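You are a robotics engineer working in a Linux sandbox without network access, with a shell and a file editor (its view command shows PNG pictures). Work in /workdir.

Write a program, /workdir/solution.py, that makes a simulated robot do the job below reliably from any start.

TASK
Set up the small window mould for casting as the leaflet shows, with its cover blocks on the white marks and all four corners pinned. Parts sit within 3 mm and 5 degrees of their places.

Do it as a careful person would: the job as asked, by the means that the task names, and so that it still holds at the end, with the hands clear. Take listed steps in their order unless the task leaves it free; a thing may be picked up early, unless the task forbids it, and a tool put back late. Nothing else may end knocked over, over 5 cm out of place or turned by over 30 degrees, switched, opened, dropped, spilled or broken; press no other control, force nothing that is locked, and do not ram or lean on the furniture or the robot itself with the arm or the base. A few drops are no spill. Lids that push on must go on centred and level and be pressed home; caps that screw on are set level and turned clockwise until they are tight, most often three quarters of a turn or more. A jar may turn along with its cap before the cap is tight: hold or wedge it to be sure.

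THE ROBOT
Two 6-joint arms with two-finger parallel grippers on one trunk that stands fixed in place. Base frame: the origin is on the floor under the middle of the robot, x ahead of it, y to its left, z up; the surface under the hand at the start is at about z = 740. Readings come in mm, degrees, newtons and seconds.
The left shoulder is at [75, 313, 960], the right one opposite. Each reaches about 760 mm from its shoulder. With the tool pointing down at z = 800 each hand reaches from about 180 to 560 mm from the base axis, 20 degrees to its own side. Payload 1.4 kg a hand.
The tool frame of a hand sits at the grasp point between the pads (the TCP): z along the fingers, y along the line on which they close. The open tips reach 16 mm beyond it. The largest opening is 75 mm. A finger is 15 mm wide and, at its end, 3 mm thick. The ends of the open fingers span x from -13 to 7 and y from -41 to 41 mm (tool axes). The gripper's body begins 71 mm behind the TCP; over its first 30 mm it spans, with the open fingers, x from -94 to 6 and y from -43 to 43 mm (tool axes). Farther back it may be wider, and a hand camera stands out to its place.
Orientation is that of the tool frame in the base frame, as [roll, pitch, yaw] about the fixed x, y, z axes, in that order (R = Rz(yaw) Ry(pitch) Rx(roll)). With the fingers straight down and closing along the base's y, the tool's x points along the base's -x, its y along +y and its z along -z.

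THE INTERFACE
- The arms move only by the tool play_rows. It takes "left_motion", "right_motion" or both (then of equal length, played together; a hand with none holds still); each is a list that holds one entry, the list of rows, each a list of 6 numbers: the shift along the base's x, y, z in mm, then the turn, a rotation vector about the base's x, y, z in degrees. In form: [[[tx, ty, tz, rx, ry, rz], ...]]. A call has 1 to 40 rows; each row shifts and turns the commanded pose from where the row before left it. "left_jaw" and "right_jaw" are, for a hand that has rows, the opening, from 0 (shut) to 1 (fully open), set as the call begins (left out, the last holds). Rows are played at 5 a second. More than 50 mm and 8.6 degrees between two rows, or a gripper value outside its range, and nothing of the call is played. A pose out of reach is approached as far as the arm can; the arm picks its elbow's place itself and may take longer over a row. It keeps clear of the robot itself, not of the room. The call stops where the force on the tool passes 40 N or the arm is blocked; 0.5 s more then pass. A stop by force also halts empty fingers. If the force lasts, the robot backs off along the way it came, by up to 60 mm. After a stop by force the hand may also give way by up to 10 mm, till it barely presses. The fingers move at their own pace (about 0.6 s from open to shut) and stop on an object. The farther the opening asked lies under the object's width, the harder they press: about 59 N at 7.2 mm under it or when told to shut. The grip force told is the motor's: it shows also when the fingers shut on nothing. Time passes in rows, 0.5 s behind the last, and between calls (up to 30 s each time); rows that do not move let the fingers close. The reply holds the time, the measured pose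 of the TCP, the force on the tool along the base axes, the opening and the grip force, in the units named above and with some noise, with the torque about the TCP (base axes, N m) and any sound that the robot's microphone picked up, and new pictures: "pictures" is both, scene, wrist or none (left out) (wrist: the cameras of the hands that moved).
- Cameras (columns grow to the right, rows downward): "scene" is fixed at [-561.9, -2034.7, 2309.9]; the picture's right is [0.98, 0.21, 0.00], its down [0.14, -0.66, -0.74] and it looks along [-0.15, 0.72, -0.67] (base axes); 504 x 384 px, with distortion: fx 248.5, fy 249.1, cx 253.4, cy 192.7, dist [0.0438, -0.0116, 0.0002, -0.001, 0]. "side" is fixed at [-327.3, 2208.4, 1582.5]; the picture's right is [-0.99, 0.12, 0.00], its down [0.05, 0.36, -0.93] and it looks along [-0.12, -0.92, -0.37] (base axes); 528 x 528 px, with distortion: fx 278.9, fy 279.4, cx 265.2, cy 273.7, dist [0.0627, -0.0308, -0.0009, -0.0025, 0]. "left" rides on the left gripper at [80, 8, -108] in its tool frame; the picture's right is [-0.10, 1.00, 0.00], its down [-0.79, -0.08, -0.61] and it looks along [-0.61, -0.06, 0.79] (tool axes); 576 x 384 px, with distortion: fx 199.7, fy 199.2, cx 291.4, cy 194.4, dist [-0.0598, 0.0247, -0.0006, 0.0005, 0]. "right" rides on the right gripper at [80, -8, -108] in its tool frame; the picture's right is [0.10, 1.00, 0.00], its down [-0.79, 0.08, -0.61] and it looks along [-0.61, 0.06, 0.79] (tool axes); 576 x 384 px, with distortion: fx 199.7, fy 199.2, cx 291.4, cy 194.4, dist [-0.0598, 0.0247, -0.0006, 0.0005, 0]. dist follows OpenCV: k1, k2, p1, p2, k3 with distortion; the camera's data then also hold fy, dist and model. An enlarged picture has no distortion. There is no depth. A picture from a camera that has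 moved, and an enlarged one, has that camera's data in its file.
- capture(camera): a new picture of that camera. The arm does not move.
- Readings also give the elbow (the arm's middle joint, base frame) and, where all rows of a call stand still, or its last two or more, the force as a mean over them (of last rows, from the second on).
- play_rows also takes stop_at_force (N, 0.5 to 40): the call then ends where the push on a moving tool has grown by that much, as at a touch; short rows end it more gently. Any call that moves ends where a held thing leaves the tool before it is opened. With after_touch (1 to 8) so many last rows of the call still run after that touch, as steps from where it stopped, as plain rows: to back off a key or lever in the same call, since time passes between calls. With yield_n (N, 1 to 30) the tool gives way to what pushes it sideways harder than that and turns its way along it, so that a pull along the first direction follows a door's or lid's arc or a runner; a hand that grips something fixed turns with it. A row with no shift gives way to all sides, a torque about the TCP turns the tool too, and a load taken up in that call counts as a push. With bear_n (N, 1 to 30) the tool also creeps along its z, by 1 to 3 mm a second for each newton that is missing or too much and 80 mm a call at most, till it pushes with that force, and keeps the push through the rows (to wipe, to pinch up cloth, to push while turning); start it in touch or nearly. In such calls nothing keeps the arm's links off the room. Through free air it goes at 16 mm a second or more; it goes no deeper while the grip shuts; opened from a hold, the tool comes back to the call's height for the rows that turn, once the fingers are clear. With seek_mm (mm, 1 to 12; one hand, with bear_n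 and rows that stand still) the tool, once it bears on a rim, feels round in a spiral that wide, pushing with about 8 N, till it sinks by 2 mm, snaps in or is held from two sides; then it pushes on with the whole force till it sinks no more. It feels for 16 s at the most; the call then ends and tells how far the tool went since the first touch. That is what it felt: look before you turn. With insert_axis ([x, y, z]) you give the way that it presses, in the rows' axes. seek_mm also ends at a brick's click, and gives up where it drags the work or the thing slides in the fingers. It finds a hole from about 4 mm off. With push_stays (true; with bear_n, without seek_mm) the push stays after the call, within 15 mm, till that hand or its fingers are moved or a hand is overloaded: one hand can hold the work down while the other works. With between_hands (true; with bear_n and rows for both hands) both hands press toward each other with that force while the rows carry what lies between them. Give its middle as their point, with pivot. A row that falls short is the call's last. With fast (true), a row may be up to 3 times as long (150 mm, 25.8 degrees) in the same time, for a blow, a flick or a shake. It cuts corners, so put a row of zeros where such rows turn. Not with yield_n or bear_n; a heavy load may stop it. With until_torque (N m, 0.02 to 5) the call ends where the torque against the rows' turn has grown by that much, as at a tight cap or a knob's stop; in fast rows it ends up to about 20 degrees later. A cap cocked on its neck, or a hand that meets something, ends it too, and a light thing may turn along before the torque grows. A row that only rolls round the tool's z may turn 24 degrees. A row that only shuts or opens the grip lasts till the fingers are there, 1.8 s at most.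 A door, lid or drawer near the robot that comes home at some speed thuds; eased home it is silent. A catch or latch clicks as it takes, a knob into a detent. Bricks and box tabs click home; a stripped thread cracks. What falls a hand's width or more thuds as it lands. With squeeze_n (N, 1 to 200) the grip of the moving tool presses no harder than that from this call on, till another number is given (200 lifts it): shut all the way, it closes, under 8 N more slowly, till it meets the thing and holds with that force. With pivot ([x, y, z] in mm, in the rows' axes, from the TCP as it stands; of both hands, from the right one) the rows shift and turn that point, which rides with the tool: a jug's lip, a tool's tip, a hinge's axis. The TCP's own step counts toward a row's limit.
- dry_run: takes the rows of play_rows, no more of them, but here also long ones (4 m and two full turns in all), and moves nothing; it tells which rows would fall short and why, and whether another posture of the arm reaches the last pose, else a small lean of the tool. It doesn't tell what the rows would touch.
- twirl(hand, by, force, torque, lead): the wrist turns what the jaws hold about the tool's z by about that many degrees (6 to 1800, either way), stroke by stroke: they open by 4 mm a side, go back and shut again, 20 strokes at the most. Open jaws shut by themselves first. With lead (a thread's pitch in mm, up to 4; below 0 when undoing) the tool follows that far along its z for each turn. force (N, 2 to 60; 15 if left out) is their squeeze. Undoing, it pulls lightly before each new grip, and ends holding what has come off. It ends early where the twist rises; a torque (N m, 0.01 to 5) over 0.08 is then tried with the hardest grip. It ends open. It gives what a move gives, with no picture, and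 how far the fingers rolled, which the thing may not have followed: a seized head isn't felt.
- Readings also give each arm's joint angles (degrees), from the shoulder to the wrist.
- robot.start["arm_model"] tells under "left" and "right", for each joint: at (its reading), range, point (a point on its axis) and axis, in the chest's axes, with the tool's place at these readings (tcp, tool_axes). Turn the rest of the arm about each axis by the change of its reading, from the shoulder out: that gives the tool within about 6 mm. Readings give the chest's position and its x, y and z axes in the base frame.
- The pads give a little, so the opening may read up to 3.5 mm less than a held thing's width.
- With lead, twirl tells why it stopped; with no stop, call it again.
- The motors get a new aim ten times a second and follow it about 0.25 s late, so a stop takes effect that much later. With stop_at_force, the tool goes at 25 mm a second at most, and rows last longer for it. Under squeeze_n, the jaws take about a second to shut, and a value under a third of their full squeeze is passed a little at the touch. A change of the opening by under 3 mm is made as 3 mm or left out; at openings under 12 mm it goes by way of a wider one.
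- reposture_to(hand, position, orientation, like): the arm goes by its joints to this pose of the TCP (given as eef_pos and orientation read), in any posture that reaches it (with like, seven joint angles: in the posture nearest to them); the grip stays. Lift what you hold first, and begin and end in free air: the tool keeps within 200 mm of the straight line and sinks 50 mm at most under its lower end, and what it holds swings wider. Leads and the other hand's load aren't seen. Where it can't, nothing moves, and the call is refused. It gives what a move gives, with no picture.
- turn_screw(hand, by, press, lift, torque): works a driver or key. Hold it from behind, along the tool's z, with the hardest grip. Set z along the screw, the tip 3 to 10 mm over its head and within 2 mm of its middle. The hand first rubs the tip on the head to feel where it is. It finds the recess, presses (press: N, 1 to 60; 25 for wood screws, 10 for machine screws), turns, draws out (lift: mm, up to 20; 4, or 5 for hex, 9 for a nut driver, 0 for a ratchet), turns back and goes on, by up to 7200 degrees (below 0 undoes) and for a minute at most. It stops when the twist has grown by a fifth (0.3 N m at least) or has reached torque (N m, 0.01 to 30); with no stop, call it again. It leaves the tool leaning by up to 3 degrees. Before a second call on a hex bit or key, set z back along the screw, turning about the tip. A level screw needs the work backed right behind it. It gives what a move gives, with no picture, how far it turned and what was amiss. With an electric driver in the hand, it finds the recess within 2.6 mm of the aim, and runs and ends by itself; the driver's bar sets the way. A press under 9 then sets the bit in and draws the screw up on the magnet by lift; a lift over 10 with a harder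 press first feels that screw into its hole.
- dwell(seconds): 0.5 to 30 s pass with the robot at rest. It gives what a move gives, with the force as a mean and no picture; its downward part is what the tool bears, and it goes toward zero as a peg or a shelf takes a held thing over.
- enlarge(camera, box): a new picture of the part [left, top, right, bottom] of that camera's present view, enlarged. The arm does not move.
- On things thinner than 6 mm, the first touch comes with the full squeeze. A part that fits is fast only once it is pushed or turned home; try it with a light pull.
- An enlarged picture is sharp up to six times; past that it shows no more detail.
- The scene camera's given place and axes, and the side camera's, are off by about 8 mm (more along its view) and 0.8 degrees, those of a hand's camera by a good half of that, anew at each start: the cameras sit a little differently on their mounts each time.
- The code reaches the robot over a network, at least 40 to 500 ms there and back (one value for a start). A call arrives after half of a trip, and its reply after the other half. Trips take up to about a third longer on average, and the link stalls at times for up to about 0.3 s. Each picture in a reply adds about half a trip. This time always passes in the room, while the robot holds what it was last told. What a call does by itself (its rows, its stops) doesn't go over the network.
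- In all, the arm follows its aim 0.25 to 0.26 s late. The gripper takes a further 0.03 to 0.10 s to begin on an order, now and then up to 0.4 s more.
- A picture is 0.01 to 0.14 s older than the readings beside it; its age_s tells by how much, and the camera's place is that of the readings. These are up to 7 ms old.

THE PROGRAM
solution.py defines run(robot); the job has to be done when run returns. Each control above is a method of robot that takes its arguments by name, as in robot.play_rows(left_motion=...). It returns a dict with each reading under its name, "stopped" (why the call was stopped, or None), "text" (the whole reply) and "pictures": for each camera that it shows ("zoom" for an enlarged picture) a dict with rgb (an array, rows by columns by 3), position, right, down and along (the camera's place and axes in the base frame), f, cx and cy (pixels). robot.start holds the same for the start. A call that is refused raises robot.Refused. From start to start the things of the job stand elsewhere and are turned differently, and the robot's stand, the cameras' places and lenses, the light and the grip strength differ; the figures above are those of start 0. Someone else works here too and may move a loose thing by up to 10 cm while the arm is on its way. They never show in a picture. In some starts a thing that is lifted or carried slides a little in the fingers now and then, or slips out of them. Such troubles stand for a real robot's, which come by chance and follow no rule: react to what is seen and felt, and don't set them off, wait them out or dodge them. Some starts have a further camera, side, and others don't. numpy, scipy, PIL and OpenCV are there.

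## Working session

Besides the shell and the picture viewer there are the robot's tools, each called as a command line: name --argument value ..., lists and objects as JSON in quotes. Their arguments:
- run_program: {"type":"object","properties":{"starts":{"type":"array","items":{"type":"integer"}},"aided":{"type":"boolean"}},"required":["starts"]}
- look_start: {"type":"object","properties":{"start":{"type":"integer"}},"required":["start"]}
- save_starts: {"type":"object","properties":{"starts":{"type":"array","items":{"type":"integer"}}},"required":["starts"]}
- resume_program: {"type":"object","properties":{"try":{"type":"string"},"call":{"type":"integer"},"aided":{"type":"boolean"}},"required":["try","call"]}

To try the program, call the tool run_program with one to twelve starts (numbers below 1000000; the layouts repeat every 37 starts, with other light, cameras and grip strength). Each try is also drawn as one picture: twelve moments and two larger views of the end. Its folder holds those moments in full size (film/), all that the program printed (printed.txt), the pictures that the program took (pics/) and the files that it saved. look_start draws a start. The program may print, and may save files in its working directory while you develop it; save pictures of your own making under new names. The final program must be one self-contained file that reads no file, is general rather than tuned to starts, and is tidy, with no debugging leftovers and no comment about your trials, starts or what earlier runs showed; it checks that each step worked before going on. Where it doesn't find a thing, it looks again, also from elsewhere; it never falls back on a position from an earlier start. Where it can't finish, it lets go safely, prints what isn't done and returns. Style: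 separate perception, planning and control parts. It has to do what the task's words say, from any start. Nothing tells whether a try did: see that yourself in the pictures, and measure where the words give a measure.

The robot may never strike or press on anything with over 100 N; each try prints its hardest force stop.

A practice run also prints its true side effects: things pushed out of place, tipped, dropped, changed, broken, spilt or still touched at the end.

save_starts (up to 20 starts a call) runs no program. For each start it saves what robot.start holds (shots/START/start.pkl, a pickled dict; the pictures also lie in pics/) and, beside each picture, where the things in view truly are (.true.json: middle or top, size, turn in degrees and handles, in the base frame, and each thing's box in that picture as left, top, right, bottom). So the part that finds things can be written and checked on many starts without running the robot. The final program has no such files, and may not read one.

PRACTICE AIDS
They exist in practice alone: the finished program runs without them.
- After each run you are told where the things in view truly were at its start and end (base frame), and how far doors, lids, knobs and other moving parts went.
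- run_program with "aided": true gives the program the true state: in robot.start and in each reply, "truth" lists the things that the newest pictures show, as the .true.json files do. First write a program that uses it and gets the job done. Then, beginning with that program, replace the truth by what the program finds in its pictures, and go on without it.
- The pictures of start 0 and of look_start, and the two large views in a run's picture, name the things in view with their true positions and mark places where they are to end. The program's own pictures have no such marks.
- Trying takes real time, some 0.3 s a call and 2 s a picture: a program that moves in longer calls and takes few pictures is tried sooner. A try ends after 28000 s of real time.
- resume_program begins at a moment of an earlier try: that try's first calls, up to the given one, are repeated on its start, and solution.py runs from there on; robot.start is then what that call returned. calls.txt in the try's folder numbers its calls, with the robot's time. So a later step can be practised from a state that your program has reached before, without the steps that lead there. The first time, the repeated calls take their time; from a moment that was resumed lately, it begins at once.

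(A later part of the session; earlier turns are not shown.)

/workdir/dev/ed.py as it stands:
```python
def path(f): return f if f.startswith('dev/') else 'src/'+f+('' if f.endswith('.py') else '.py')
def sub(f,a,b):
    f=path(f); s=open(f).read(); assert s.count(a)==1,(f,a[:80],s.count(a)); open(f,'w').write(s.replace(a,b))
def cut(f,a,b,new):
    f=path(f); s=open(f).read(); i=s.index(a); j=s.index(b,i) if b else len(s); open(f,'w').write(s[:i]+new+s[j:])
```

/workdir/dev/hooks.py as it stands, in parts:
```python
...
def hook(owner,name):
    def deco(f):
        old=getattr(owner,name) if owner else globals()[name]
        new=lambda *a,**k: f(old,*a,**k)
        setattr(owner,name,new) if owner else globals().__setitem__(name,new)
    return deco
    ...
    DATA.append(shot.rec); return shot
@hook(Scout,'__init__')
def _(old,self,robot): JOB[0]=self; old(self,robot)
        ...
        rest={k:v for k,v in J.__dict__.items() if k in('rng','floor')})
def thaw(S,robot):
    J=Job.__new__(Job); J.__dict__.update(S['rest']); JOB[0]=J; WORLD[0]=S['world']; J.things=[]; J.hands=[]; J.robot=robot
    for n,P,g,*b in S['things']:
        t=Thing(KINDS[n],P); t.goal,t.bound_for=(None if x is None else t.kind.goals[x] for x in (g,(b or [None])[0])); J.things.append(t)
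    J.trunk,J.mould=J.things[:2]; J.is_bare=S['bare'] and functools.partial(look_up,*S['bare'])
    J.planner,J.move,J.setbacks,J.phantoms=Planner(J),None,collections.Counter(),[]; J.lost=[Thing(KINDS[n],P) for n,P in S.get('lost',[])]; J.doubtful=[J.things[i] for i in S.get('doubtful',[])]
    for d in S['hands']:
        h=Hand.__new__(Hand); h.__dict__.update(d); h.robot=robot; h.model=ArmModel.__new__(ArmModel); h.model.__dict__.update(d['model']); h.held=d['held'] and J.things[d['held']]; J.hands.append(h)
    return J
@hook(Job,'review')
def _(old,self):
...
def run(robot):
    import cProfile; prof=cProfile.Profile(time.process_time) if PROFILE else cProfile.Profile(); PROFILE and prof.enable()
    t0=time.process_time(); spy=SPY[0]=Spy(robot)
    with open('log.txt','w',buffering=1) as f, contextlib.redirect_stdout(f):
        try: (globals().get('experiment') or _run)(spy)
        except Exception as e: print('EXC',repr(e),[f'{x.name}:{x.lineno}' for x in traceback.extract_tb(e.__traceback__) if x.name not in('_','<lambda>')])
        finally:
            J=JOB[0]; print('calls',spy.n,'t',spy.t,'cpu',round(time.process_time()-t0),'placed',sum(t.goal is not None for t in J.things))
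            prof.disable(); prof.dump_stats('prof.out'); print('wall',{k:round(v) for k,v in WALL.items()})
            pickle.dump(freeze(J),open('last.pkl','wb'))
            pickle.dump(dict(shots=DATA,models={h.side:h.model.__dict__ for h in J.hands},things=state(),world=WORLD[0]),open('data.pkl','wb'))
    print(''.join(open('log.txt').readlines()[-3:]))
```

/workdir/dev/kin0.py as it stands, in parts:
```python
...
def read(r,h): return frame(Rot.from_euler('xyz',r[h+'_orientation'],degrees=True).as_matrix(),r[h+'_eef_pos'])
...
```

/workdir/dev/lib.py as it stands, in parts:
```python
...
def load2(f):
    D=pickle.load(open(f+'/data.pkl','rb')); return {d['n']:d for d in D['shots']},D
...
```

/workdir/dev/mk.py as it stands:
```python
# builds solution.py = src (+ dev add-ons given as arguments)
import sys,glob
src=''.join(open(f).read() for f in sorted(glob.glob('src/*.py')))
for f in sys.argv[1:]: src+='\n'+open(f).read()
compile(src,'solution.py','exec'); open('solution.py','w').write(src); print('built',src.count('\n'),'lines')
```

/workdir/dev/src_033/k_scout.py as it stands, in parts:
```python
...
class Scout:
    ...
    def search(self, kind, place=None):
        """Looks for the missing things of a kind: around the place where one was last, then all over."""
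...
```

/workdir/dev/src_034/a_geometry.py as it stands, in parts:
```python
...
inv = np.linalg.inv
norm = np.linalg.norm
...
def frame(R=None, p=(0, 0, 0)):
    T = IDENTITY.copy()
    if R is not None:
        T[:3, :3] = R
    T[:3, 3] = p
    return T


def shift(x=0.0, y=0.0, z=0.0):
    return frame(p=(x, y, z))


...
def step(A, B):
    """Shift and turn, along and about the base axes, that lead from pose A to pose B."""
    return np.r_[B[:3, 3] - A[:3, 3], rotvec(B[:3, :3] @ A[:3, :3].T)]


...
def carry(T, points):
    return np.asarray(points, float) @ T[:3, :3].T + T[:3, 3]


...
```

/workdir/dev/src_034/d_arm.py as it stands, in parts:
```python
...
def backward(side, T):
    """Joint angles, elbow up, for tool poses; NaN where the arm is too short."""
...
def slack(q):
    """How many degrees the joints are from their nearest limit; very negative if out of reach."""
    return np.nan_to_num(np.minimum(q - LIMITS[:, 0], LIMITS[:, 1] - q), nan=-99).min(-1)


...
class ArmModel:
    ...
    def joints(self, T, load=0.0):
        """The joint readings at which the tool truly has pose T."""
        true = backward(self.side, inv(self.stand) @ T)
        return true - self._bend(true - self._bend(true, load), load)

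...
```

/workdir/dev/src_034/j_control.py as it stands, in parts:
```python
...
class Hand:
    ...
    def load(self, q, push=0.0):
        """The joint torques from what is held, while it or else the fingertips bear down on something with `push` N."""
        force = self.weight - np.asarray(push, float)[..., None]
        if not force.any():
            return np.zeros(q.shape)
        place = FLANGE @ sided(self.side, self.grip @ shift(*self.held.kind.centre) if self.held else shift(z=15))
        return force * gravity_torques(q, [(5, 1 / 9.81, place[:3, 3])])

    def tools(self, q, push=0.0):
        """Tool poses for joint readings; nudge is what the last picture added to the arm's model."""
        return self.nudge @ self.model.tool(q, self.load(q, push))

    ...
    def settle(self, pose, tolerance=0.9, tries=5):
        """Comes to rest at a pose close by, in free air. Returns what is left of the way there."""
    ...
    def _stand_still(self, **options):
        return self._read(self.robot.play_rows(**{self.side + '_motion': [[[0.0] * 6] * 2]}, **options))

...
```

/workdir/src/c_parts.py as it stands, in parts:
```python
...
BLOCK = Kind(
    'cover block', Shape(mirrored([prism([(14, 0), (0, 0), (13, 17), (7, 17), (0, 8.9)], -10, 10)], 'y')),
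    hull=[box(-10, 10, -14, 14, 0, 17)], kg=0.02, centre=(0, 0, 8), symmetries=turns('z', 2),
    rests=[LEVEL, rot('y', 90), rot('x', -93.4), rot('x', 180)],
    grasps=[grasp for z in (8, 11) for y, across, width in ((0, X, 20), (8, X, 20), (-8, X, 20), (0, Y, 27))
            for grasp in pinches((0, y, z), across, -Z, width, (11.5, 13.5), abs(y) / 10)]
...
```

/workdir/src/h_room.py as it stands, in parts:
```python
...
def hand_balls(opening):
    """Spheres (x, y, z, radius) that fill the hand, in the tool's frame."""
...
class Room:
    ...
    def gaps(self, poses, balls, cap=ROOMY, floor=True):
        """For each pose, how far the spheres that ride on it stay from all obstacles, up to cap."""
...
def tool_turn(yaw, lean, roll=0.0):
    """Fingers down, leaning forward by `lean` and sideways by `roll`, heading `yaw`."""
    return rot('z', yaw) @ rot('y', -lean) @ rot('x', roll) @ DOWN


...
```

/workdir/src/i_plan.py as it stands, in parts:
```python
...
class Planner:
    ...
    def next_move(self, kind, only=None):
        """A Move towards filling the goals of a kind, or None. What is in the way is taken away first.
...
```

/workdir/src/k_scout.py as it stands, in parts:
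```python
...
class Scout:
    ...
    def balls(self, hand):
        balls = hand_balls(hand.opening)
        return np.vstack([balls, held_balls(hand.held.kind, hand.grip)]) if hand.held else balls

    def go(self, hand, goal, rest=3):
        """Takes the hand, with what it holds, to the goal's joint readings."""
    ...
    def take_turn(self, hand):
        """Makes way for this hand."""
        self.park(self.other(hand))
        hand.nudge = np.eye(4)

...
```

```bash
cd /workdir; sed -n 80,154p src/h_room.py; cat dev/v4.py
```

```text
    chord = norm(np.diff(poses[:, :3, :3], axis=0), axis=(1, 2)) / np.sqrt(8)
    return np.max([norm(np.diff(poses[:, :3, 3], axis=0), axis=1), 10 * np.degrees(np.arcsin(np.minimum(chord, 1))),
                   5 * np.abs(np.diff(qs, axis=0)).max(1)], axis=0)


def plan_route(hand, room, balls, goal, rng, least=4.0):
    """Joint readings from where the hand is to the goal readings, with the gap at each, or None.

    A lazily checked roadmap of poses around both ends and between them. Narrow stretches cost more,
    and so do, as the search goes on, the legs that are still unchecked.
    """
    ends = np.array([hand.q, goal])
    A, B = hand.tools(ends)

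    def gaps_at(qs):
        return np.minimum(room.gaps(hand.tools(qs), balls), body_gaps(hand.side, qs, balls))

    least = min(least, gaps_at(ends).min() - 0.7)
    for spread in (1.0, 2.5):
        vias = [moved(T, heading * length) for T in (A, B) for length in (35, 75, 130)
                for heading in (Z, X, -T[:3, 2], unit(X + Z), unit(X + Y + Z), unit(X - Y + Z))]
        vias += [moved(T, rng.normal(size=3) * (25, 25, 10)) for T in (A, B) for _ in range(int(8 * (spread - 1)))]
        for share in rng.uniform(size=int(16 * spread ** 2)):
            via = moved(stepped(A, step(A, B) * share), rng.normal(size=3) * (45, 45, 0) * spread)
            vias.append(moved(via, (0, 0, max(rng.uniform(90, 130 + 70 * spread) - via[2, 3], 0))))
        nodes = hand.joints(np.array(vias))
        nodes = nodes[slack(nodes) > 2]
        nodes = np.vstack([ends, nodes[gaps_at(nodes) > least] if len(nodes) else nodes])
        places = hand.tools(nodes)[:, :3, 3]
        lengths = 15 + np.maximum(norm(places[:, None] - places, axis=2), 5 * np.abs(nodes[:, None] - nodes).max(2))
        costs, checked = np.full(lengths.shape, np.nan), {}
        for count in range(250):
            guess = np.where(np.isnan(costs), lengths * (1 + count / 8), costs)
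            total, before = dijkstra(np.where(np.isfinite(guess), guess, 0), indices=1, return_predecessors=True)
            if not np.isfinite(total[0]):
                break
            chain = [0]
            while chain[-1] != 1:
                chain.append(before[chain[-1]])
            legs = list(zip(chain, chain[1:]))
            fresh = [leg for leg in legs if leg not in checked]
            if not fresh:
                return tuple(np.concatenate([checked[leg][k] for leg in legs]) for k in (0, 1))
            i, j = fresh[-(count % 2)]
            qs = np.linspace(nodes[i], nodes[j], int(lengths[i, j] / 7) + 2)
            gaps = gaps_at(qs)
            checked[i, j], checked[j, i] = (qs, gaps), (qs[::-1], gaps[::-1])
            tight = np.mean((1 - gaps / Room.ROOMY) ** 2)
            costs[i, j] = costs[j, i] = lengths[i, j] * (1 + 12 * tight) if gaps.min() > least else np.inf
    return None


# ============================================================================ planning: where to look from

DOWN = np.diag([-1.0, 1.0, -1.0])


def tool_turn(yaw, lean, roll=0.0):
    """Fingers down, leaning forward by `lean` and sideways by `roll`, heading `yaw`."""
    return rot('z', yaw) @ rot('y', -lean) @ rot('x', roll) @ DOWN


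def viewpoints(hand, room, targets, distances, rng, count=600, least=20.0):
    """Random, reachable and free tool poses whose camera has one of the targets in front of the fingers."""
    shoulder, poses = hand.model.shoulder_place, []
    for target in targets[rng.integers(len(targets), size=count)]:
        heading = np.degrees(np.arctan2(*(target - shoulder)[1::-1]))
        R = tool_turn(heading + rng.uniform(-80, 80), rng.uniform(-35, 45), rng.normal() * 14)
        gaze = unit(np.array([rng.normal() * 0.25, rng.uniform(-0.6, -0.25), 1]))
        poses.append(frame(R, target - R @ carry(hand.model.seat, gaze * rng.uniform(*distances))))
    poses = np.array(poses)
    poses = poses[slack(hand.joints(poses)) > 7]
    if len(poses):
        poses = poses[room.gaps(poses, hand_balls(40), cap=least + 1) > least]
    return poses[body_gaps(hand.side, hand.joints(poses), hand_balls(40), 9) > 8] if len(poses) else poses
import sys; sys.path.insert(0,'dev')
from lib import *
S,D=load2(sys.argv[1]); ims=[]
for a in sys.argv[2:]:
    n,_,k=a.partition(':'); d=S[int(n)]
    if d['measures']: m=d['measures'][-1]; d=dict(d,camera=m['camera2']); d['things']=[(a,m['after'] if i==m['index'] else b,c) for i,(a,b,c) in enumerate(d['things'])]
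    ims.append(cv2.resize(show_all(d,int(k or 0),2),(768,512),interpolation=cv2.INTER_AREA))
    if os.environ.get('T'):
        for t in d['truth'] or []:
            if os.environ['T'] in t['name']: print(n,t['name'],carry(D['world'],t['centre']),t['yaw'],t['tilt'])
        for nm,P,g in d['things']:
            if os.environ['T'] in nm: k=KINDS[nm]; print('   est',nm,carry(P,(k.shape.corners.min(0)+k.shape.corners.max(0))/2),round(yaw_of(P),1))
grid(ims,2)
```

```bash
cd /workdir; export OMP_NUM_THREADS=1; W=480 C=3 python dev/v3.py runs/035_start3 81 91 94; cat dev/v3.py; ls runs/035_start3/pics | sed -n 20,50p | tr '\n' ' '
```

```text
import sys; sys.path.insert(0,'dev')
from lib import *
ims=[]; W=int(os.environ.get('W',432))
for a in sys.argv[1:]:
    if a.startswith('runs/'): S,D=load2(a)
    else:
        n,_,k=a.partition(':'); L=show_measure(S[int(n)]); L=[L[int(c)] for c in k] if k else L
        ims+=[cv2.resize(i,(W,W*2//3),interpolation=cv2.INTER_AREA) for i in L]
grid(ims,int(os.environ.get('C',3)))
024_left.png 027_left.json 027_left.png 030_left.json 030_left.png 033_left.json 033_left.png 038_right.json 038_right.png 041_right.json 041_right.png 044_right.json 044_right.png 047_right.json 047_right.png 050_right.json 050_right.png 053_right.json 053_right.png 055_right.json 055_right.png 059_right.json 059_right.png 061_right.json 061_right.png 064_right.json 064_right.png 067_right.json 067_right.png 069_right.json 069_right.png 
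```

View /workdir/pics/mont.png

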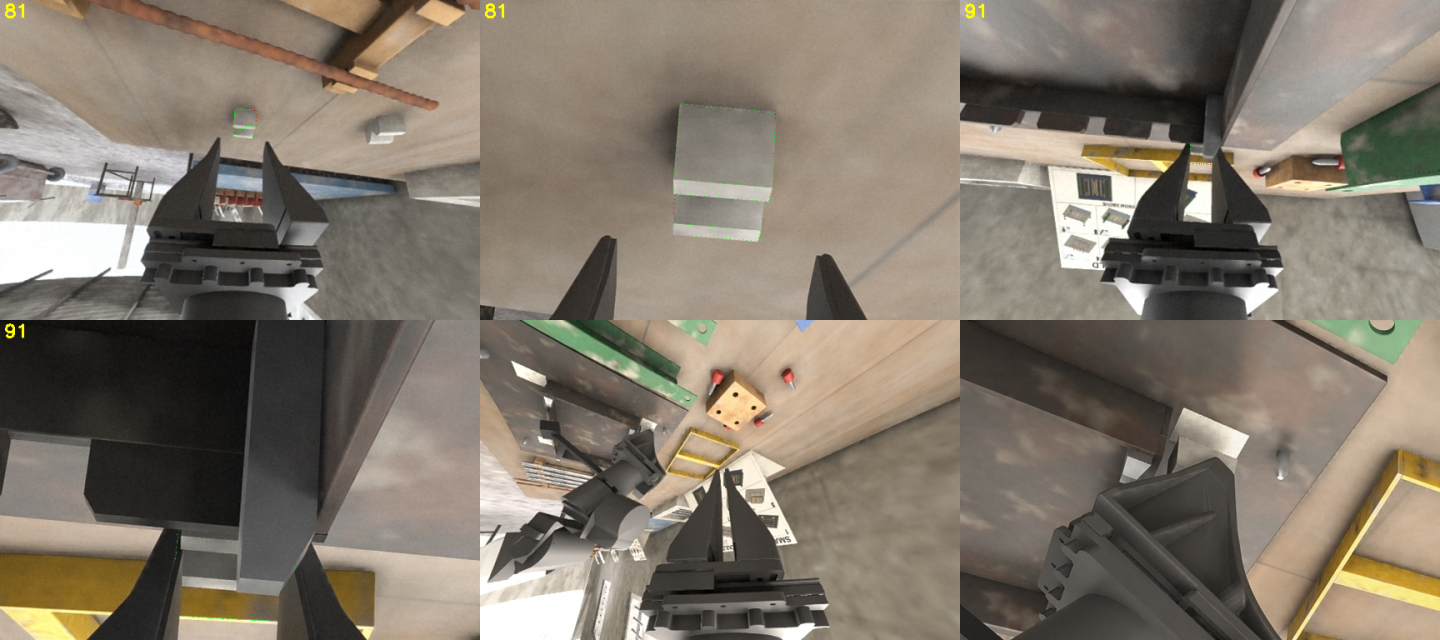

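```bash
cd /workdir; export OMP_NUM_THREADS=1; cat >> dev/lib.py <<'EOF'
def load_state(run,n):
    src=open(_root+'/dev/hooks.py').read(); env=dict(globals(),JOB=[None],WORLD=[None])
    exec(src[src.index('def thaw'):src.index("@hook(Job,'review')")],env)
    return env['thaw'](pickle.load(open(f'{_root}/runs/{run}/'+(f'state{n:04d}.pkl' if n else 'last.pkl'),'rb')),None)
EOF
cat > dev/q2.py <<'EOF'
import sys; sys.path.insert(0,'dev')
from lib import *
J=load_state('035_start3',75); m=J.planner.next_move(BLOCK); print(m.risk,m.hand.side,m.start[:3,3],m.end[:3,3])
room=J.room(m.hand,m.thing); balls=hand_balls(20)
for z in (0,6,12,20,30):
    T=shift(z=z)@m.end@m.grasp.tool
    g=[room.gaps(T[None],b[None],floor=False)[0] for b in balls]; i=np.argsort(g)[:3]; print(z,np.array(g)[i],balls[i].tolist(),carry(T,balls[i[0],:3]), slack(m.hand.joints(T)))
S,D=load2('runs/035_start3'); 
for n in (91,): 
    d=S[n]; T=d['camera']@inv(d['seat']); print(T[:3,3], step(T,shift(z=12)@m.end@m.grasp.tool),d['q'])
    g=[room.gaps(T[None],b[None],floor=False)[0] for b in balls]; i=np.argsort(g)[:3]; print(np.array(g)[i],balls[i].tolist(),carry(T,balls[i[0],:3]))
EOF
python dev/q2.py; cat runs/03[2-5]_*/log.txt | grep "^    settle" | python -c "
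import sys,re,numpy as np
R=[]
for l in sys.stdin:
    v=np.array(re.search(r'\[(.*)\]',l)[1].split(),float); R.append((int(l.split()[2][1:]),np.linalg.norm(v[:3]),np.linalg.norm(v[3:])))
R=np.array(R)
for k in (1,2,3,4):
    r=R[R[:,0]==k]; print(k,len(r),np.percentile(r[:,1],[50,90,97,99,100]).round(1),np.percentile(r[:,2],[50,90,97,99,100]).round(1))
"; grep -n "settle" runs/03[2-5]_*/log.txt | python -c "
import sys,re,numpy as np
for l in sys.stdin:
    v=np.array(re.search(r'\[(.*)\]',l)[1].split(),float)
    if np.linalg.norm(v[:3])>4.5 and '035_start3' not in l: print(l.strip())
" | head -30
```

```text
7.19819184089623 right [ -25.05 -507.73   -5.  ] [ 92.5 100.    0. ]
0 [3.83 5.26 5.42] [[1.2000000000000002, -15.3, -17.0, 5.3], [1.2000000000000002, 15.3, -17.0, 5.3], [-1.5, -18.0, -27.0, 8.0]] [81.2  84.7  34.68] 6.427065853890095
6 [7.06 7.65 8.14] [[1.2000000000000002, -15.3, -17.0, 5.3], [-1.5, 18.0, -27.0, 8.0], [1.2000000000000002, 15.3, -17.0, 5.3]] [81.2  84.7  40.68] 5.785902353060397
12 [ 9.98 10.47 10.9 ] [[1.2000000000000002, 15.3, -17.0, 5.3], [2.5, -14.0, -9.0, 4.0], [-1.5, 18.0, -27.0, 8.0]] [ 81.2  115.3   46.68] 5.009633556438459
20 [13.14 13.87 14.75] [[1.2000000000000002, 15.3, -17.0, 5.3], [2.5, 14.0, -9.0, 4.0], [1.2000000000000002, -15.3, -17.0, 5.3]] [ 81.2  115.3   54.68] 3.728159180675174
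30 [18.09 18.28 19.28] [[2.5, 14.0, -9.0, 4.0], [3.3, 13.2, -3.0, 3.2], [2.5, -14.0, -9.0, 4.0]] [ 84.85 114.    57.44] 1.609928508118248
[92.06 97.68 32.3 ] [ 0.1   2.32  1.33  0.34 -0.27  0.05] [ 45.62  77.28  28.33  45.99 115.65  41.01]
[8.59 8.75 9.8 ] [[1.2000000000000002, 15.3, -17.0, 5.3], [-1.5, 18.0, -27.0, 8.0], [2.5, -14.0, -9.0, 4.0]] [ 81.17 113.07  45.31]
1 573 [ 1.2  2.8  4.9  7.1 21.7] [0.2 0.5 0.8 1.  5.4]
2 269 [ 1.4  4.6  7.  11.7 19.4] [0.2 0.5 1.  2.7 5. ]
3 136 [ 1.7  5.1  8.8 13.5 25.9] [0.2 0.6 1.8 2.  4.2]
4 29 [ 2.2  4.5 10.2 12.9 14.2] [0.2 0.8 1.8 2.2 2.5]
runs/032_start0/log.txt:17:    settle 87 x2 [-2.4  3.4 -2.1  0.1  0.5  0.1]
runs/032_start0/log.txt:31:    settle 112 x1 [ 2.9  3.   2.4  0.7 -0.6 -0.1]
runs/032_start0/log.txt:458:    settle 795 x1 [-1.3 -1.8 -4.1 -0.2  0.3 -0.1]
runs/032_start0/log.txt:461:    settle 799 x2 [-3.6 -2.5 -7.  -0.3  0.7  0. ]
runs/032_start0/log.txt:547:    settle 945 x1 [-3.   1.4 -5.1 -0.1  0.4 -0. ]
runs/032_start0/log.txt:557:    settle 962 x2 [-0.2 -0.1 -6.4  0.1 -0.   0. ]
runs/032_start0/log.txt:598:    settle 1034 x3 [-2.3 -0.8 -5.  -0.3  0.6 -0. ]
runs/032_start0/log.txt:611:    settle 1068 x2 [ 1.  -0.1 -4.4 -0.2  0.2 -0. ]
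runs/032_start0/log.txt:612:    settle 1071 x3 [-2.3 -0.4 -5.5  0.   0.2 -0. ]
runs/032_start4/log.txt:31:    settle 111 x1 [ 3.1  2.1  2.5  0.4 -0.7  0. ]
runs/032_start6/log.txt:140:    settle 297 x2 [-2.9 -1.5 -6.2 -0.3  0.8 -0. ]
runs/032_start9/log.txt:17:    settle 85 x2 [-1.4  0.4 -4.4  0.1  0.3 -0. ]
runs/032_start9/log.txt:36:    settle 119 x2 [-0.5  1.4 -4.4  0.3  0.5  0.1]
runs/032_start9/log.txt:39:    settle 123 x3 [ 3.5 -1.4  8.  -0.3 -0.8  0. ]
runs/032_start9/log.txt:84:    settle 202 x1 [ 5.2 -1.4 -0.  -0.2 -0.7 -0.4]
runs/032_start9/log.txt:120:    settle 264 x1 [-0.1 -0.6 -5.4  0.2  0.1  0.1]
runs/032_start9/log.txt:173:    settle 350 x3 [ 2.2  0.7  4.5 -0.1 -0.4  0.1]
runs/033_start12/log.txt:293:    settle 514 x1 [ 6.9  1.5  4.4  0.2 -1.2 -0. ]
runs/033_start12/log.txt:467:    settle 817 x3 [-1.9  1.6 -6.5  0.4  0.6  0. ]
runs/033_start12/log.txt:479:    settle 839 x2 [ 0.   1.8 -4.6  1.2 -0.4 -0.4]
runs/033_start12/log.txt:486:    settle 854 x2 [ 0.4 -2.6  4.6 -1.3  0.6  0.5]
runs/033_start3/log.txt:84:    settle 194 x2 [ 0.9  1.7  4.8  0.3 -0.4  0.2]
runs/033_start3/log.txt:89:    settle 205 x2 [-2.9 -2.  -7.7 -0.5  0.7 -0. ]
runs/033_start3/log.txt:264:    settle 481 x2 [-0.5  1.5 -5.5  0.4  0.3  0.1]
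runs/033_start3/log.txt:496:    settle 869 x3 [ 1.8  1.2  8.   0.1 -0.6  0. ]
runs/033_start5/log.txt:74:    settle 179 x1 [ 4.5  1.3  7.1  0.4 -1.1  0.1]
runs/033_start5/log.txt:192:    settle 367 x3 [ 0.2 -0.8  5.1  0.1 -0.5  0. ]
runs/033_start5/log.txt:204:    settle 387 x3 [ 1.1 -0.   6.3  0.1 -0.3  0.1]
runs/033_start5/log.txt:208:    settle 390 x1 [ 2.1  2.9  7.6  0.2 -0.9  0. ]
runs/033_start9/log.txt:20:    settle 97 x3 [ 2.5  1.8  3.3  0.3 -0.3  0.1]
```

```bash
cd /workdir; awk '/^MOVE 4[5-9][0-9]|^MOVE 5|^MOVE 6/{p=1} /^MOVE 708/{p=0} p' runs/035_start9/log.txt | cut -c1-200 | grep -v "^STATE" | sed -n 1,125p | cut -c1-170
```

```text
MOVE 467 long wall left risk9.1 [  7. 344.] lean18 -> [181.  33.] lean18 stage grip[-7.3  4.2 22.9] askew0
    settle 470 x1 [ 2.9  0.2  1.   0.3 -0.7  0.1]
    look 471 l fix[ 0.6 -0.7  0.9 -0.  -0.2 -0.1]
      measure n233 sup0.91 sc6 d[ 0.3 -0.2 -0.  -0.2 -0.1  0.1] sig[0.6 0.3 0.3] cam[-0.1  0.1  0.4] err[ 0.6  0.4 -0.1] yaw-0 tilt0
    settle 472 x1 [ 0.6  0.2 -0.8  0.1 -0.   0.1]
  picked 475 opening 2.8
    settle 479 x2 [ 0.8  0.9  4.  -0.2 -0.  -0. ]
    look 480 l fix[ 2.6  0.4 -0.6  0.4 -0.3  0.1]
    settle 483 x3 [ 0.3 -0.3  2.2  0.1  0.1  0.1]
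  lower 486 True [ 1.2 -1.8  1.6 -0.3 -0.1  0.1]
    look 492 l fix[ 0.9  0.2 -0.9  0.2 -0.1 -0. ]
      measure n1682 sup0.86 sc111 d[ 1.2  0.7  0.  -0.   0.2  0.6] sig[0.1 0.2 0.2] cam[0. 0. 0.] err[ 0.1 -0.2  0. ] yaw-0 tilt0
  CHECK 492 off [1.2 0.7 0. ] [1.4 0.7]
    look 496 l fix[ 1.2 -0.4 -0.1  0.2 -0.1 -0. ]
      measure n1731 sup0.86 sc116 d[-0.   0.  -0.1  0.   0.1  0. ] sig[0.1 0.2 0.2] cam[-0.  0.  0.] err[ 0.1 -0.2  0. ] yaw-0 tilt0
MOVE 496 long wall left risk3.7 [182.  34.] lean36 -> [-118.    0.] lean36 goal grip[12.4 -4.2 19.8] askew0
    settle 499 x1 [ 2.9 -1.5  2.8 -0.3 -0.9 -0. ]
    look 500 l fix[-1.7 -0.   0.1 -0.1  0.1 -0.2]
      measure n365 sup0.92 sc13 d[-0.1  0.  -0.1 -0.  -0.  -0.1] sig[0.2 0.9 0.3] cam[0.  0.  0.1] err[-0.  -0.2 -0.1] yaw-0 tilt0
    settle 502 x2 [ 2.  -0.2  4.9 -0.3 -0.7 -0.1]
  picked 505 opening 2.8
    settle 508 x2 [-0.7  1.3 -0.5  0.2  0.2  0.1]
    look 509 l fix[-1.7  0.9  1.4  0.   0.1  0.1]
      measure n284 sup0.97 sc-0 d[-0.7  1.4 -4.1 -0.2  0.4  0.3] sig[0.2 3.6 0.8] cam[0. 0. 0.] err[-0.1  1.   0.8] yaw0 tilt0
    look 513 r fix[ 0.8 -0.3  0.2  0.2 -0.3  0. ]
      measure n999 sup0.93 sc52 d[ 0.2 -1.4 -0.2  0.1  0.2 -0.2] sig[0.3 0.1 0.4] cam[-0. -0.  0.] err[ 0.1 -0.4  0.7] yaw0 tilt0
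    settle 515 x1 [ 0.8 -0.1  0.5 -0.  -0.1 -0.1]
  lower 518 False [ 4.9 -6.6 16.3 -2.2 -0.5  0.1]
    settle 521 x2 [-0.4  1.2 -1.2  0.1  0.3  0.1]
    look 522 l fix[ 0.  -0.1  0.6  0.1 -0.   0.1]
      measure n278 sup0.99 sc-0 d[-0.2 -1.   0.5  2.  -0.2  0.2] sig[0.2 5.6 0.8] cam[ 0. -0. -0.] err[-0.4 -1.8  0.2] yaw0 tilt2
    look 526 r fix[-0.1 -0.7 -0.7 -0.1  0.  -0.1]
      measure n801 sup0.93 sc52 d[ 0.1  1.8  0.1 -0.2  0.3 -0.2] sig[0.3 0.1 0.6] cam[-0. -0.  0.] err[-0.3  0.1  0.3] yaw-0 tilt2
    settle 529 x2 [ 0.5 -0.7  0.5 -0.  -0.1 -0. ]
  lower 532 True [ 0.4 -3.4  1.  -0.4  0.  -0.2]
    look 538 l fix[ 0.2  0.1  0.6  0.  -0.2  0.1]
      measure n1288 sup0.94 sc105 d[ 0.3 -0.5  0.5  0.3  0.3  0.1] sig[0.1 0.2 0.2] cam[ 0.  0. -0.] err[ 0.2 -0.6  0.5] yaw0 tilt0
  CHECK 538 off [-0.9 -0.5  0.5] [1.  0.4]
    look 542 l free
      measure n1823 sup0.93 sc104 d[ 0.2 -0.1 -0.1  0.1  0.1  0. ] sig[0.9 1.  0.3] cam[ 0.2 -0.1  0.3] err[ 0.8  1.8 -0. ] yaw0 tilt0
MOVE 542 long wall left risk3.3 [ 94. 468.] lean12 -> [118.   0.] lean12 goal grip[ 4.1  4.2 23.5] askew0
    settle 545 x1 [ 3.   2.2  0.7  0.6 -0.8 -0. ]
    look 546 l free
      measure n217 sup0.94 sc1 d[ 0.1 -0.5 -0.  -0.1 -0.  -0.1] sig[1.  0.9 0.3] cam[0.  0.2 0.2] err[ 0.9  1.4 -0.1] yaw0 tilt0
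    settle 547 x1 [-0.7  0.5 -1.5 -0.   0.1 -0. ]
  picked 550 opening 2.8
    settle 554 x2 [ 0.4 -1.3  4.3 -0.2 -0.3  0. ]
    look 555 l fix[ 0.2  0.4  1.9 -0.1  0.   0.2]
      measure n179 sup1.00 sc0 d[-0.7  0.1 -0.9 -0.6  0.5  0.4] sig[0.1 4.  2.4] cam[ 0.  0. -0.] err[ 0.1 -1.8  1.3] yaw0 tilt0
    look 559 r fix[ 1.1 -1.   0.7  0.  -0.2  0.1]
      measure n744 sup0.93 sc76 d[ 0.6  2.6 -1.4  0.4 -0.3 -0. ] sig[0.3 0.2 1. ] cam[-0.1 -0.   0.3] err[-0.3  0.8 -0.1] yaw0 tilt0
    settle 563 x3 [ 1.9 -0.7 -0.2  0.  -0.1  0.1]
  lower 566 True [-1.1  0.2 -0.5 -0.1  0.2 -0.2]
    look 572 l fix[ 0.7  0.1  0.3  0.2 -0.1 -0. ]
      measure n1865 sup0.91 sc114 d[-1.6  0.3  0.3  0.2  0.  -0. ] sig[0.1 0.2 0.3] cam[ 0. -0. -0.] err[-0.4 -0.7  0.3] yaw-0 tilt0
  CHECK 572 off [-0.4  0.3  0.3] [0.5 0.2]
    look 576 l fix[-0.7 -2.1 -1.3 -0.   0.1  0.2]
      measure n1305 sup0.70 sc44 d[-1.9 -0.7  0.9 -0.4 -0.1 -0. ] sig[0.2 0.1 0.2] cam[-0.1 -0.  -0.2] err[0.1 0.2 0.4] yaw-0 tilt0
MOVE 576 short wall left risk5.1 [-28. 217.] lean24 -> [  -0. -158.] lean24 goal grip[-10.1  -5.2  23.5] askew0
    settle 579 x1 [ 5.1 -0.4 -0.9 -0.2 -0.9 -0.1]
    look 580 l fix[ 0.5 -0.2 -1.  -0.   0.1 -0.2]
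      measure n161 sup0.91 sc2 d[-0.4 -0.  -0.1  0.  -0.   0.2] sig[0.5 0.2 0.3] cam[0.1 0.  0.2] err[-0.3  0.2  0.3] yaw0 tilt0
    settle 581 x1 [ 0.8 -0.6 -1.   0.1 -0.1 -0.2]
  picked 584 opening 25.9
    settle 589 x2 [ 1.1  1.8  1.6 -0.1 -0.1  0.2]
    look 590 l fix[ 1.2 -0.2 -0.6  0.   0.3  0.3]
      measure n113 sup1.00 sc0 d[-0.4  0.4 -1.5 -0.4  2.5  0.4] sig[3.8 0.6 1.5] cam[-0.  0.  0.] err[-0.6  0.5 -0.1] yaw0 tilt2
    look 593 r fix[-0.4 -0.1  0.8  0.1 -0.3  0.3]
      measure n521 sup0.88 sc25 d[ 2.5 -0.  -0.2 -0.4 -0.3  0. ] sig[0.8 0.5 0.6] cam[-0.1 -0.1  0.1] err[ 2.   0.5 -0.2] yaw0 tilt2
    settle 596 x2 [ 0.3 -0.6 -0.1  0.  -0.1  0.1]
  lower 600 True [ 1.5 -1.9  0.1 -0.5 -0.1  0.1]
    look 606 l fix[ 0.6 -0.7  0.5 -0.1 -0.   0.1]
      measure n626 sup0.99 sc60 d[-0.3 -0.6 -0.8  0.   0.1  0. ] sig[0.1 0.1 0.5] cam[ 0. -0.  0.] err[-0.   0.5 -1.3] yaw0 tilt0
  CHECK 606 off [-1.  -0.5 -0.8] [1.2 0.1]
    look 610 l fix[-0.7  0.1 -0.5 -0.1  0.1 -0.3]
      measure n716 sup0.29 sc-23 d[29.5  9.   0.  -0.2 -0.  -1.6] sig[0.5 0.3 0.3] cam[-0.1 -0.1  0. ] err[28.3 35.7 13.5] yaw0 tilt90
a short wall is not where it was
    look 612 l free
    look 614 l fix[-0.  -0.6 -0.  -0.1  0.2 -0.3]
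    look 616 l fix[-0.1  0.4 -1.1  0.1  0.2 -0.2]
    look 618 l fix[-1.1  1.3 -0.7  0.1  0.2 -0. ]
  stock short wall [((-10.0), (262.0), (0.9), (0.36)), ((1.0), (244.0), (0.62), (0.45)), ((-7.0), (267.0), (0.72), (0.18))] FALLEN
    look 622 l fix[-1.   0.2  0.5  0.1  0.1 -0.1]
      measure n1399 sup0.91 sc34 d[ 0.7  0.2  1.8 -0.2 -0.1 -0.1] sig[0.2 0.1 0.4] cam[ 0. -0. -0.] err[-0.3 -0.4  0.9] yaw-0 tilt90
    look 626 l fix[-0.2  0.4  0.4 -0.  -0.   0. ]
      measure n1472 sup0.87 sc39 d[ 0.   0.4 -0.6 -0.2  0.1 -0.2] sig[0.3 0.3 0.5] cam[-0.1 -0.1  0.1] err[-0.3  0.   0.2] yaw-0 tilt90
  IDENT 626 short wall at [ -9. 262.   3.] z-axis [-0. -1.  0.] err[-0.3  0.   0.2] yaw-0 tilt90
    look 630 l fix[-0.9 -0.6 -0.2 -0.1 -0.4  0.1]
      measure n1442 sup0.91 sc55 d[ 0.4 -0.3 -0.2  0.  -0.1 -0.2] sig[0.3 0.2 0.3] cam[-0.2 -0.1  0.4] err[ 0.2 -0.3 -0. ] yaw-1 tilt90
MOVE 630 short wall left risk5.0 [ -9. 262.] lean0 -> [-12. -42.] lean45 handover grip[ -0.5 -26.5  15.2] askew1
    settle 633 x1 [-1.6 -1.9 -2.6 -0.5  0.2 -0.1]
    look 634 l fix[-0.5 -1.4  0.   0.2 -0.  -0.3]
      measure n525 sup0.91 sc-0 d[-0.3  0.1 -0.1  0.  -0.1  0.4] sig[1.  0.2 0.3] cam[0.  0.1 0.2] err[-0.2 -0.2 -0.1] yaw-0 tilt90
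    settle 635 x1 [-0.9  0.  -0.7  0.   0.1 -0.2]
  picked 638 opening 2.8
    settle 641 x2 [-1.1 -0.4 -0.5 -0.1  0.2 -0.1]
    look 642 l fix[-0.3 -1.  -0.1  0.2 -0.1  0.1]
      measure n470 sup1.00 sc0 d[-0.3 -0.7  0.2 -0.1  0.3  0.1] sig[4.  0.6 0.2] cam[-0. -0. -0.] err[ 1.  -0.2  0.4] yaw0 tilt45
    look 646 r fix[-0.4  0.7  0.7  0.2 -0.1 -0. ]
      measure n713 sup0.92 sc49 d[-0.8  0.5  0.3 -0.2  0.2 -0. ] sig[0.2 0.4 0.4] cam[-0.  -0.1 -0. ] err[0.2 0.3 0.7] yaw0 tilt45
    settle 650 x1 [-1.9 -0.1  6.6  0.5 -0.3  0.1]
    look 651 r fix[ 0.6  0.4 -1.   0.   0.3  0. ]
      measure n161 sup0.95 sc-0 d[-0.   0.1 -0.1  0.  -0.2 -0.2] sig[1.  0.6 0.3] cam[ 0.  -0.   0.1] err[0.2 0.4 0.6] yaw0 tilt45
    settle 653 x2 [-0.3  0.2 -0.7 -0.  -0.1 -0.1]
  picked 660 opening 25.9
    settle 662 x1 [ 1.3 -0.3  0.5 -0.1 -0.1 -0.1]
    look 663 r fix[-1.1  1.3  0.  -0.2  0.1 -0.1]
    settle 665 x2 [ 0.3 -0.5  0.  -0.1  0.1 -0. ]
  lower 668 True [ 1.7  0.6 -0.7 -0.1 -0.5  0.2]
    look 674 r fix[ 0.1  0.2  0.3 -0.   0.  -0. ]
      measure n707 sup0.98 sc57 d[ 0.2  0.5  0.  -0.  -0.   0.2] sig[0.2 0.1 0.2] cam[ 0.  0. -0.] err[-0.4  0.2 -0.5] yaw0 tilt0
  CHECK 674 off [0.2 0.5 0. ] [0.6 0.2]
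    look 678 r fix[-0.  -0.7  0.1 -0.   0.2 -0. ]
      measure n1171 sup0.90 sc75 d[ 0.1 -0.4 -0.1  0.1  0.1 -0. ] sig[0.2 0.1 0.2] cam[-0. -0.  0.] err[-0.3 -0.2 -0.5] yaw0 tilt0
MOVE 678 short wall right risk3.7 [  31. -216.] lean36 -> [  0. 158.] lean36 goal grip[13.3 -5.2 21. ] askew0
    settle 681 x1 [-1.4  0.1 -1.9 -0.1  0.3 -0.2]
    look 682 r fix[-0.9  0.1  0.3 -0.2  0.3  0.2]
      measure n146 sup0.97 sc2 d[ 0.2 -0.4  0.1  0.  -0.   0.1] sig[1.  0.2 0.3] cam[-0.  0. -0.] err[-0.1 -0.6 -0.5] yaw0 tilt0
    settle 683 x1 [ 0.9 -0.7 -0.2 -0.  -0.1 -0.1]
  picked 686 opening 25.9
    settle 689 x1 [ 0.5 -0.1  0.1  0.  -0.1  0.1]
    look 690 r fix[ 1.1  1.7 -1.4 -0.1  0.1  0.2]
      measure n125 sup0.97 sc4 d[ 1.2 -0.5  0.6  0.2 -0.2 -0. ] sig[3.  0.5 0.5] cam[-0.  0. -0.] err[-1.3  0.1  1.9] yaw-0 tilt3
    look 694 l fix[-1.3  1.8  0.4  0.3  0.2  0.2]
      measure n1256 sup0.89 sc79 d[ 0.4 -0.3 -0.2  0.4  0.1  0. ] sig[0.1 0.3 0.3] cam[-0.  0.  0.] err[-0.9 -0.2  1.8] yaw0 tilt3
```

```bash
cd /workdir; export OMP_NUM_THREADS=1; cat > dev/tt.py <<'EOF'
# truth track: python dev/tt.py runs/X name from to
import sys; sys.path.insert(0,'dev')
from lib import *
S,D=load2(sys.argv[1]); last=[]
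for n,d in S.items():
    if int(sys.argv[3])<=n<=int(sys.argv[4]):
        L=[(tuple(carry(D['world'],t['centre']).round().astype(int).tolist()),round(t['yaw']),t['tilt']) for t in d['truth'] or [] if sys.argv[2] in t['name']]
        if L and L!=last: print(n,d['side'][0],'cam',d['camera0'][:3,3].round(),L); last=L
EOF
python dev/tt.py runs/035_start9 "short mould" 440 612; awk '/^MOVE 769/{p=1} /^MOVE 1030/{p=0} p' runs/035_start9/log.txt | grep -v "^STATE" | sed -n 12,60p | cut -c1-170
```

```text
443 l cam [109.  31.  71.] [((-28, 222, 22), 2, 0), ((-12, 291, 22), 1, 0)]
480 l cam [175. -10. 179.] [((-28, 222, 22), 2, 0), ((-11, 253, 10), 1, 86)]
590 l cam [  19. -174.  254.] [((0, -167, 89), 180, 2), ((-9, 264, 8), -1, 90)]
606 l cam [ -89. -133.  309.] [((-1, -164, 27), 180, 0), ((-9, 264, 8), -1, 90)]
      measure n283 sup0.78 sc83 d[ 0.2  5.1  0.2  0.6 -0.   1.3] sig[0.1 0.4 0.3] cam[-0.  -0.  -0.1] err[ 0.2 -0.2  0.2] yaw86 tilt91
  CHECK 793 off [0.2 5.1 0.2] [3.1 1.4]
MOVE 793 corner pin right risk5.4 [177.  61.] lean51 -> [ 128. -164.] lean40 goal grip[-4.7  0.  19.7] askew0
    settle 798 x1 [0.2 2.1 3.5 0.3 0.1 0.2]
    look 800 r fix[-1.9  3.3 -1.3 -0.1 -0.5 -0.2]
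      measure n131 sup0.88 sc45 d[ 2.5  8.6  0.6  0.  -0.  -0.5] sig[0.2 1.6 0.3] cam[-0.2 -0.7 -0.4] err[2.8 8.4 0.8] yaw85 tilt91
    settle 802 x2 [-3.9 -1.8 -3.4 -0.2  0.5  0. ]
  picked 805 opening 16.6
    settle 808 x1 [-0.2 -0.1 -2.   0.2  0.1 -0. ]
    look 810 r fix[ 0.1 -1.4 -1.5 -0.1  0.  -0.1]
      measure n77 sup0.69 sc18 d[-0.4  4.6 -0.2  4.9 -1.3  0. ] sig[0.2 0.2 1.4] cam[-0.  0.  0.] err[  -0.4 -323.2   45. ] yaw-50 tilt0
      measure n121 sup0.94 sc46 d[-0.4  3.4  8.7 -3.4 -0.  -0.3] sig[0.1 0.3 1.7] cam[-0.  0.  0.] err[  -0.6 -325.8   53.8] yaw-50 tilt0
    look 813 l fix[-0.6 -0.3  0.7  0.1  0.2 -0. ]
      measure n178 sup0.92 sc66 d[ 0.2 -0.2  1.3  0.3 -0.1 -0.1] sig[0.2 0.5 0.4] cam[-0. -0. -0.] err[-0.4  0.1 -0.8] yaw63 tilt1
    settle 815 x1 [ 0.  -0.3 -0.5  0.  -0.1 -0. ]
    settle 818 x3 [-0.4  0.6  1.3  0.  -0.1  0.1]
  lower 822 False [ 0.6  0.8  5.6  0.8 -0.  -0.1]
    settle 824 x1 [ 0.1 -1.2 -0.2  0.  -0.1 -0.1]
    look 826 r fix[-0.   1.  -0.3  0.1  0.1  0.2]
      measure n122 sup0.97 sc48 d[-0.2  0.1 -0.2  0.5  0.  -0.1] sig[0.1 0.4 1.8] cam[-0.  0. -0.] err[ 0.5 -0.9 -0.9] yaw63 tilt3
    look 829 l fix[ 0.3 -0.1 -0.2  0.2  0.2  0.1]
      measure n179 sup0.92 sc67 d[-0.   0.1 -0.3  0.5 -0.1  0. ] sig[0.3 0.7 0.5] cam[ 0.  0. -0.] err[ 0.5 -0.7 -1.2] yaw63 tilt3
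    settle 833 x3 [ 0.8 -0.9  0.4  0.1  0.  -0.1]
    settle 836 x3 [ 1.7 -1.   1.6  0.  -0.3 -0. ]
  lower 840 False [ 0.8  0.8  5.4  1.2 -0.1 -0.1]
    settle 842 x1 [ 0.3  0.4  1.3 -0.2 -0.2  0. ]
    look 844 r fix[-1.1  0.1  0.5  0.   0.   0.1]
      measure n122 sup0.95 sc48 d[ 0.  -0.  -0.2 -1.2  0.  -0.1] sig[0.1 0.4 2.2] cam[-0.  0.  0.] err[-0.8 -0.2 -2. ] yaw63 tilt2
    look 847 l fix[ 0.9 -0.4 -0.2  0.2 -0.1 -0.1]
      measure n179 sup0.92 sc68 d[ 0.9  0.2  0.7  1.  -0.1  0.1] sig[0.3 0.9 0.6] cam[-0. -0. -0.] err[ 0.1  0.1 -1.3] yaw63 tilt2
    settle 850 x2 [-0.  -0.1 -0.4  0.   0.2 -0.1]
    settle 853 x3 [ 0.2 -0.6  0.4  0.1 -0.2 -0.1]
  lower 857 False [ 0.7  0.2  5.9  1.  -0.4 -0.2]
    settle 859 x1 [-0.  -0.6  0.4 -0.1 -0.   0. ]
    look 861 r fix[-0.3  0.2 -0.3  0.1  0.2 -0.1]
      measure n122 sup0.96 sc49 d[-0.9 -0.1 -0.6 -0.5  0.4 -0.2] sig[0.2 0.5 2.4] cam[0. 0. 0.] err[-1.2 -0.2 -0.7] yaw63 tilt2
    look 864 l fix[0.4 0.3 1.1 0.3 0.1 0. ]
      measure n160 sup0.97 sc64 d[0.6 0.  0.1 1.  0.2 0.1] sig[0.3 1.1 1.1] cam[-0.  0.  0.] err[-0.6  0.  -1.7] yaw63 tilt2
    settle 866 x1 [ 0.4  0.7 -0.1 -0.1  0.1 -0.1]
    settle 867 x1 [ 0.5 -0.1 -0.6  0.  -0.   0. ]
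  lower 871 False [ 1.1  0.3  5.4  0.9 -0.  -0.1]
a corner pin does not go into its place
RECOVER 872 [(None, False, 36.3), ('corner pin', False, 16.6)]
    settle 876 x2 [ 0.7  0.4  2.8  0.1 -0.1 -0.1]
    look 877 r fix[ 0.1  0.7 -0.6  0.  -0.1 -0.1]
    settle 880 x3 [ 1.8  3.3  8.6  0.4 -0.6  0.1]
  lower 883 False [-0.4  0.6  2.9 -0.  -0.1 -0.1]
    look 889 l fix[ 0.3  0.6 -1.3  0.2  0.1  0. ]
      measure n237 sup0.87 sc82 d[ 0.6 -1.  -0.3  4.6  0.2  1.8] sig[0.5 0.9 1.5] cam[-0.  0.  0.] err[ -91.5 -289.2    0.7] yaw70 tilt91
```

```bash
cd /workdir; cat > dev/ee.py <<'EOF'
from ed import *
H='dev/hooks.py'
sub(H,"@hook(Scout,'__init__')","""CALLS=[]
@hook(Hand,'_read')
def _(old,self,reply):
    out=old(self,reply)
    if hasattr(self,'aim'): CALLS.append(dict(n=self.robot.n,side=self.side,by=[f.name for f in traceback.extract_stack(limit=9) if f.name not in('_','<lambda>')],q=self.q,aim=backward(self.side,self.aim),bias=self.bias,load=self.load(self.q),tool=self.tool,force=reply[self.side+'_wrist_force'],opening=self.opening))
    return out
ROUTES=[]
@hook(Hand,'travel')
def _(old,self,qs,gaps,rest=3): ROUTES.append(dict(n=self.robot.n,side=self.side,tools=self.tools(qs).astype(np.float32),gaps=gaps,held=self.held and self.held.kind.name)); return old(self,qs,gaps,rest)
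@hook(Scout,'__init__')""")
sub(H,"dict(shots=DATA,","dict(shots=DATA,calls=CALLS,routes=ROUTES,")
EOF
PYTHONPATH=dev python dev/ee.py; cat > dev/xres.py <<'EOF'
def experiment(robot):
    S=pickle.load(open('/workdir/runs/035_start3/state0075.pkl','rb')); robot.n=S['n']; J=thaw(S,robot)
    hand=J.hands[1]; J.take_turn(hand)
    for place,yaw,lean in (((92,100,50),35,36),((250,-200,50),10,30),((100,-300,60),0,0),((320,-250,40),0,50)):
        T=frame(tool_turn(yaw,lean),place)
        J.go(hand,hand.joints(T)); print('POSE',place,hand.q,hand.bias)
        for k in range(4):
            hand.settle(T,tries=1); a=hand.joints(T)-hand.q
            hand._stand_still(); b=hand.joints(T)-hand.q
            hand._stand_still(); print('  ',np.round(a,2).tolist(),np.round(b,2).tolist(),np.round(hand.joints(T)-hand.q,2).tolist(),np.round(hand.bias,2).tolist())
EOF
python dev/mk.py dev/hooks.py dev/xres.py
```

```text
built 2563 lines
```

resume_program --try "035_start3" --call 75 --aided true

```text
start 3: the program ran to its end; ended at 310 s after 14 calls; force stops 0; side effects: none; picture: runs/036_start3/film.png
truly, at the start (base frame, mm): cover block middle [536.0, -469.0, 748.0], turned -152.0 degrees; cover block middle [405.0, -507.0, 748.0], turned -169.0 degrees; cover block middle [539.0, -231.0, 748.0], turned -25.0 degrees; cover block middle [630.0, -272.0, 748.0], turned -103.0 degrees; short grille bar middle [382.0, -228.0, 762.0], turned -2.0 degrees; short grille bar middle [380.0, -266.0, 762.0], turned -2.0 degrees; short grille bar middle [379.0, -303.0, 762.0], turned -2.0 degrees; short grille bar middle [378.0, -341.0, 762.0], turned -2.0 degrees; ribbed rod middle [377.0, -379.0, 759.0], turned -2.0 degrees; ribbed rod middle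 [375.0, -417.0, 759.0], turned -2.0 degrees; core frame middle [692.0, 44.0, 749.0], turned -83.0 degrees; long mould wall middle [439.0, 532.0, 765.0], turned 18.0 degrees; long mould wall middle [439.0, 426.0, 765.0], turned 179.0 degrees; short mould wall middle [419.0, 240.0, 767.0], turned 2.0 degrees; short mould wall middle [388.0, 325.0, 767.0], turned 6.0 degrees; corner pin middle [726.0, 270.0, 749.0], turned -7.0 degrees
truly, at the end (base frame, mm): cover block middle [536.0, -469.0, 748.0], turned -152.0 degrees; cover block middle [539.0, -231.0, 748.0], turned -25.0 degrees; cover block middle [630.0, -272.0, 748.0], turned -103.0 degrees; short grille bar middle [382.0, -228.0, 762.0], turned -2.0 degrees; short grille bar middle [380.0, -266.0, 762.0], turned -2.0 degrees; short grille bar middle [379.0, -303.0, 762.0], turned -2.0 degrees; short grille bar middle [378.0, -341.0, 762.0], turned -2.0 degrees; ribbed rod middle [377.0, -379.0, 759.0], turned -2.0 degrees; ribbed rod middle [375.0, -417.0, 759.0], turned -2.0 degrees; core frame middle [692.0, 44.0, 749.0], turned -83.0 degrees; long mould wall middle [439.0, 532.0, 765.0], turned 18.0 degrees; long mould wall middle [439.0, 426.0, 765.0], turned 179.0 degrees; short mould wall middle [419.0, 240.0, 767.0], turned 2.0 degrees; short mould wall middle [388.0, 325.0, 767.0], turned 6.0 degrees; corner pin middle [726.0, 270.0, 749.0], turned -7.0 degrees; corner pin middle [585.0, 270.0, 749.0], turned -166.0 degrees
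EXC Trouble("a pose is out of the right arm's reach") ['run:2545', 'experiment:2561', 'settle:1806', 'glide:1800']
calls 89 t 309.5 cpu 0 placed 0
wall {'play_rows': 11, 'nplay_rows': 14}
```

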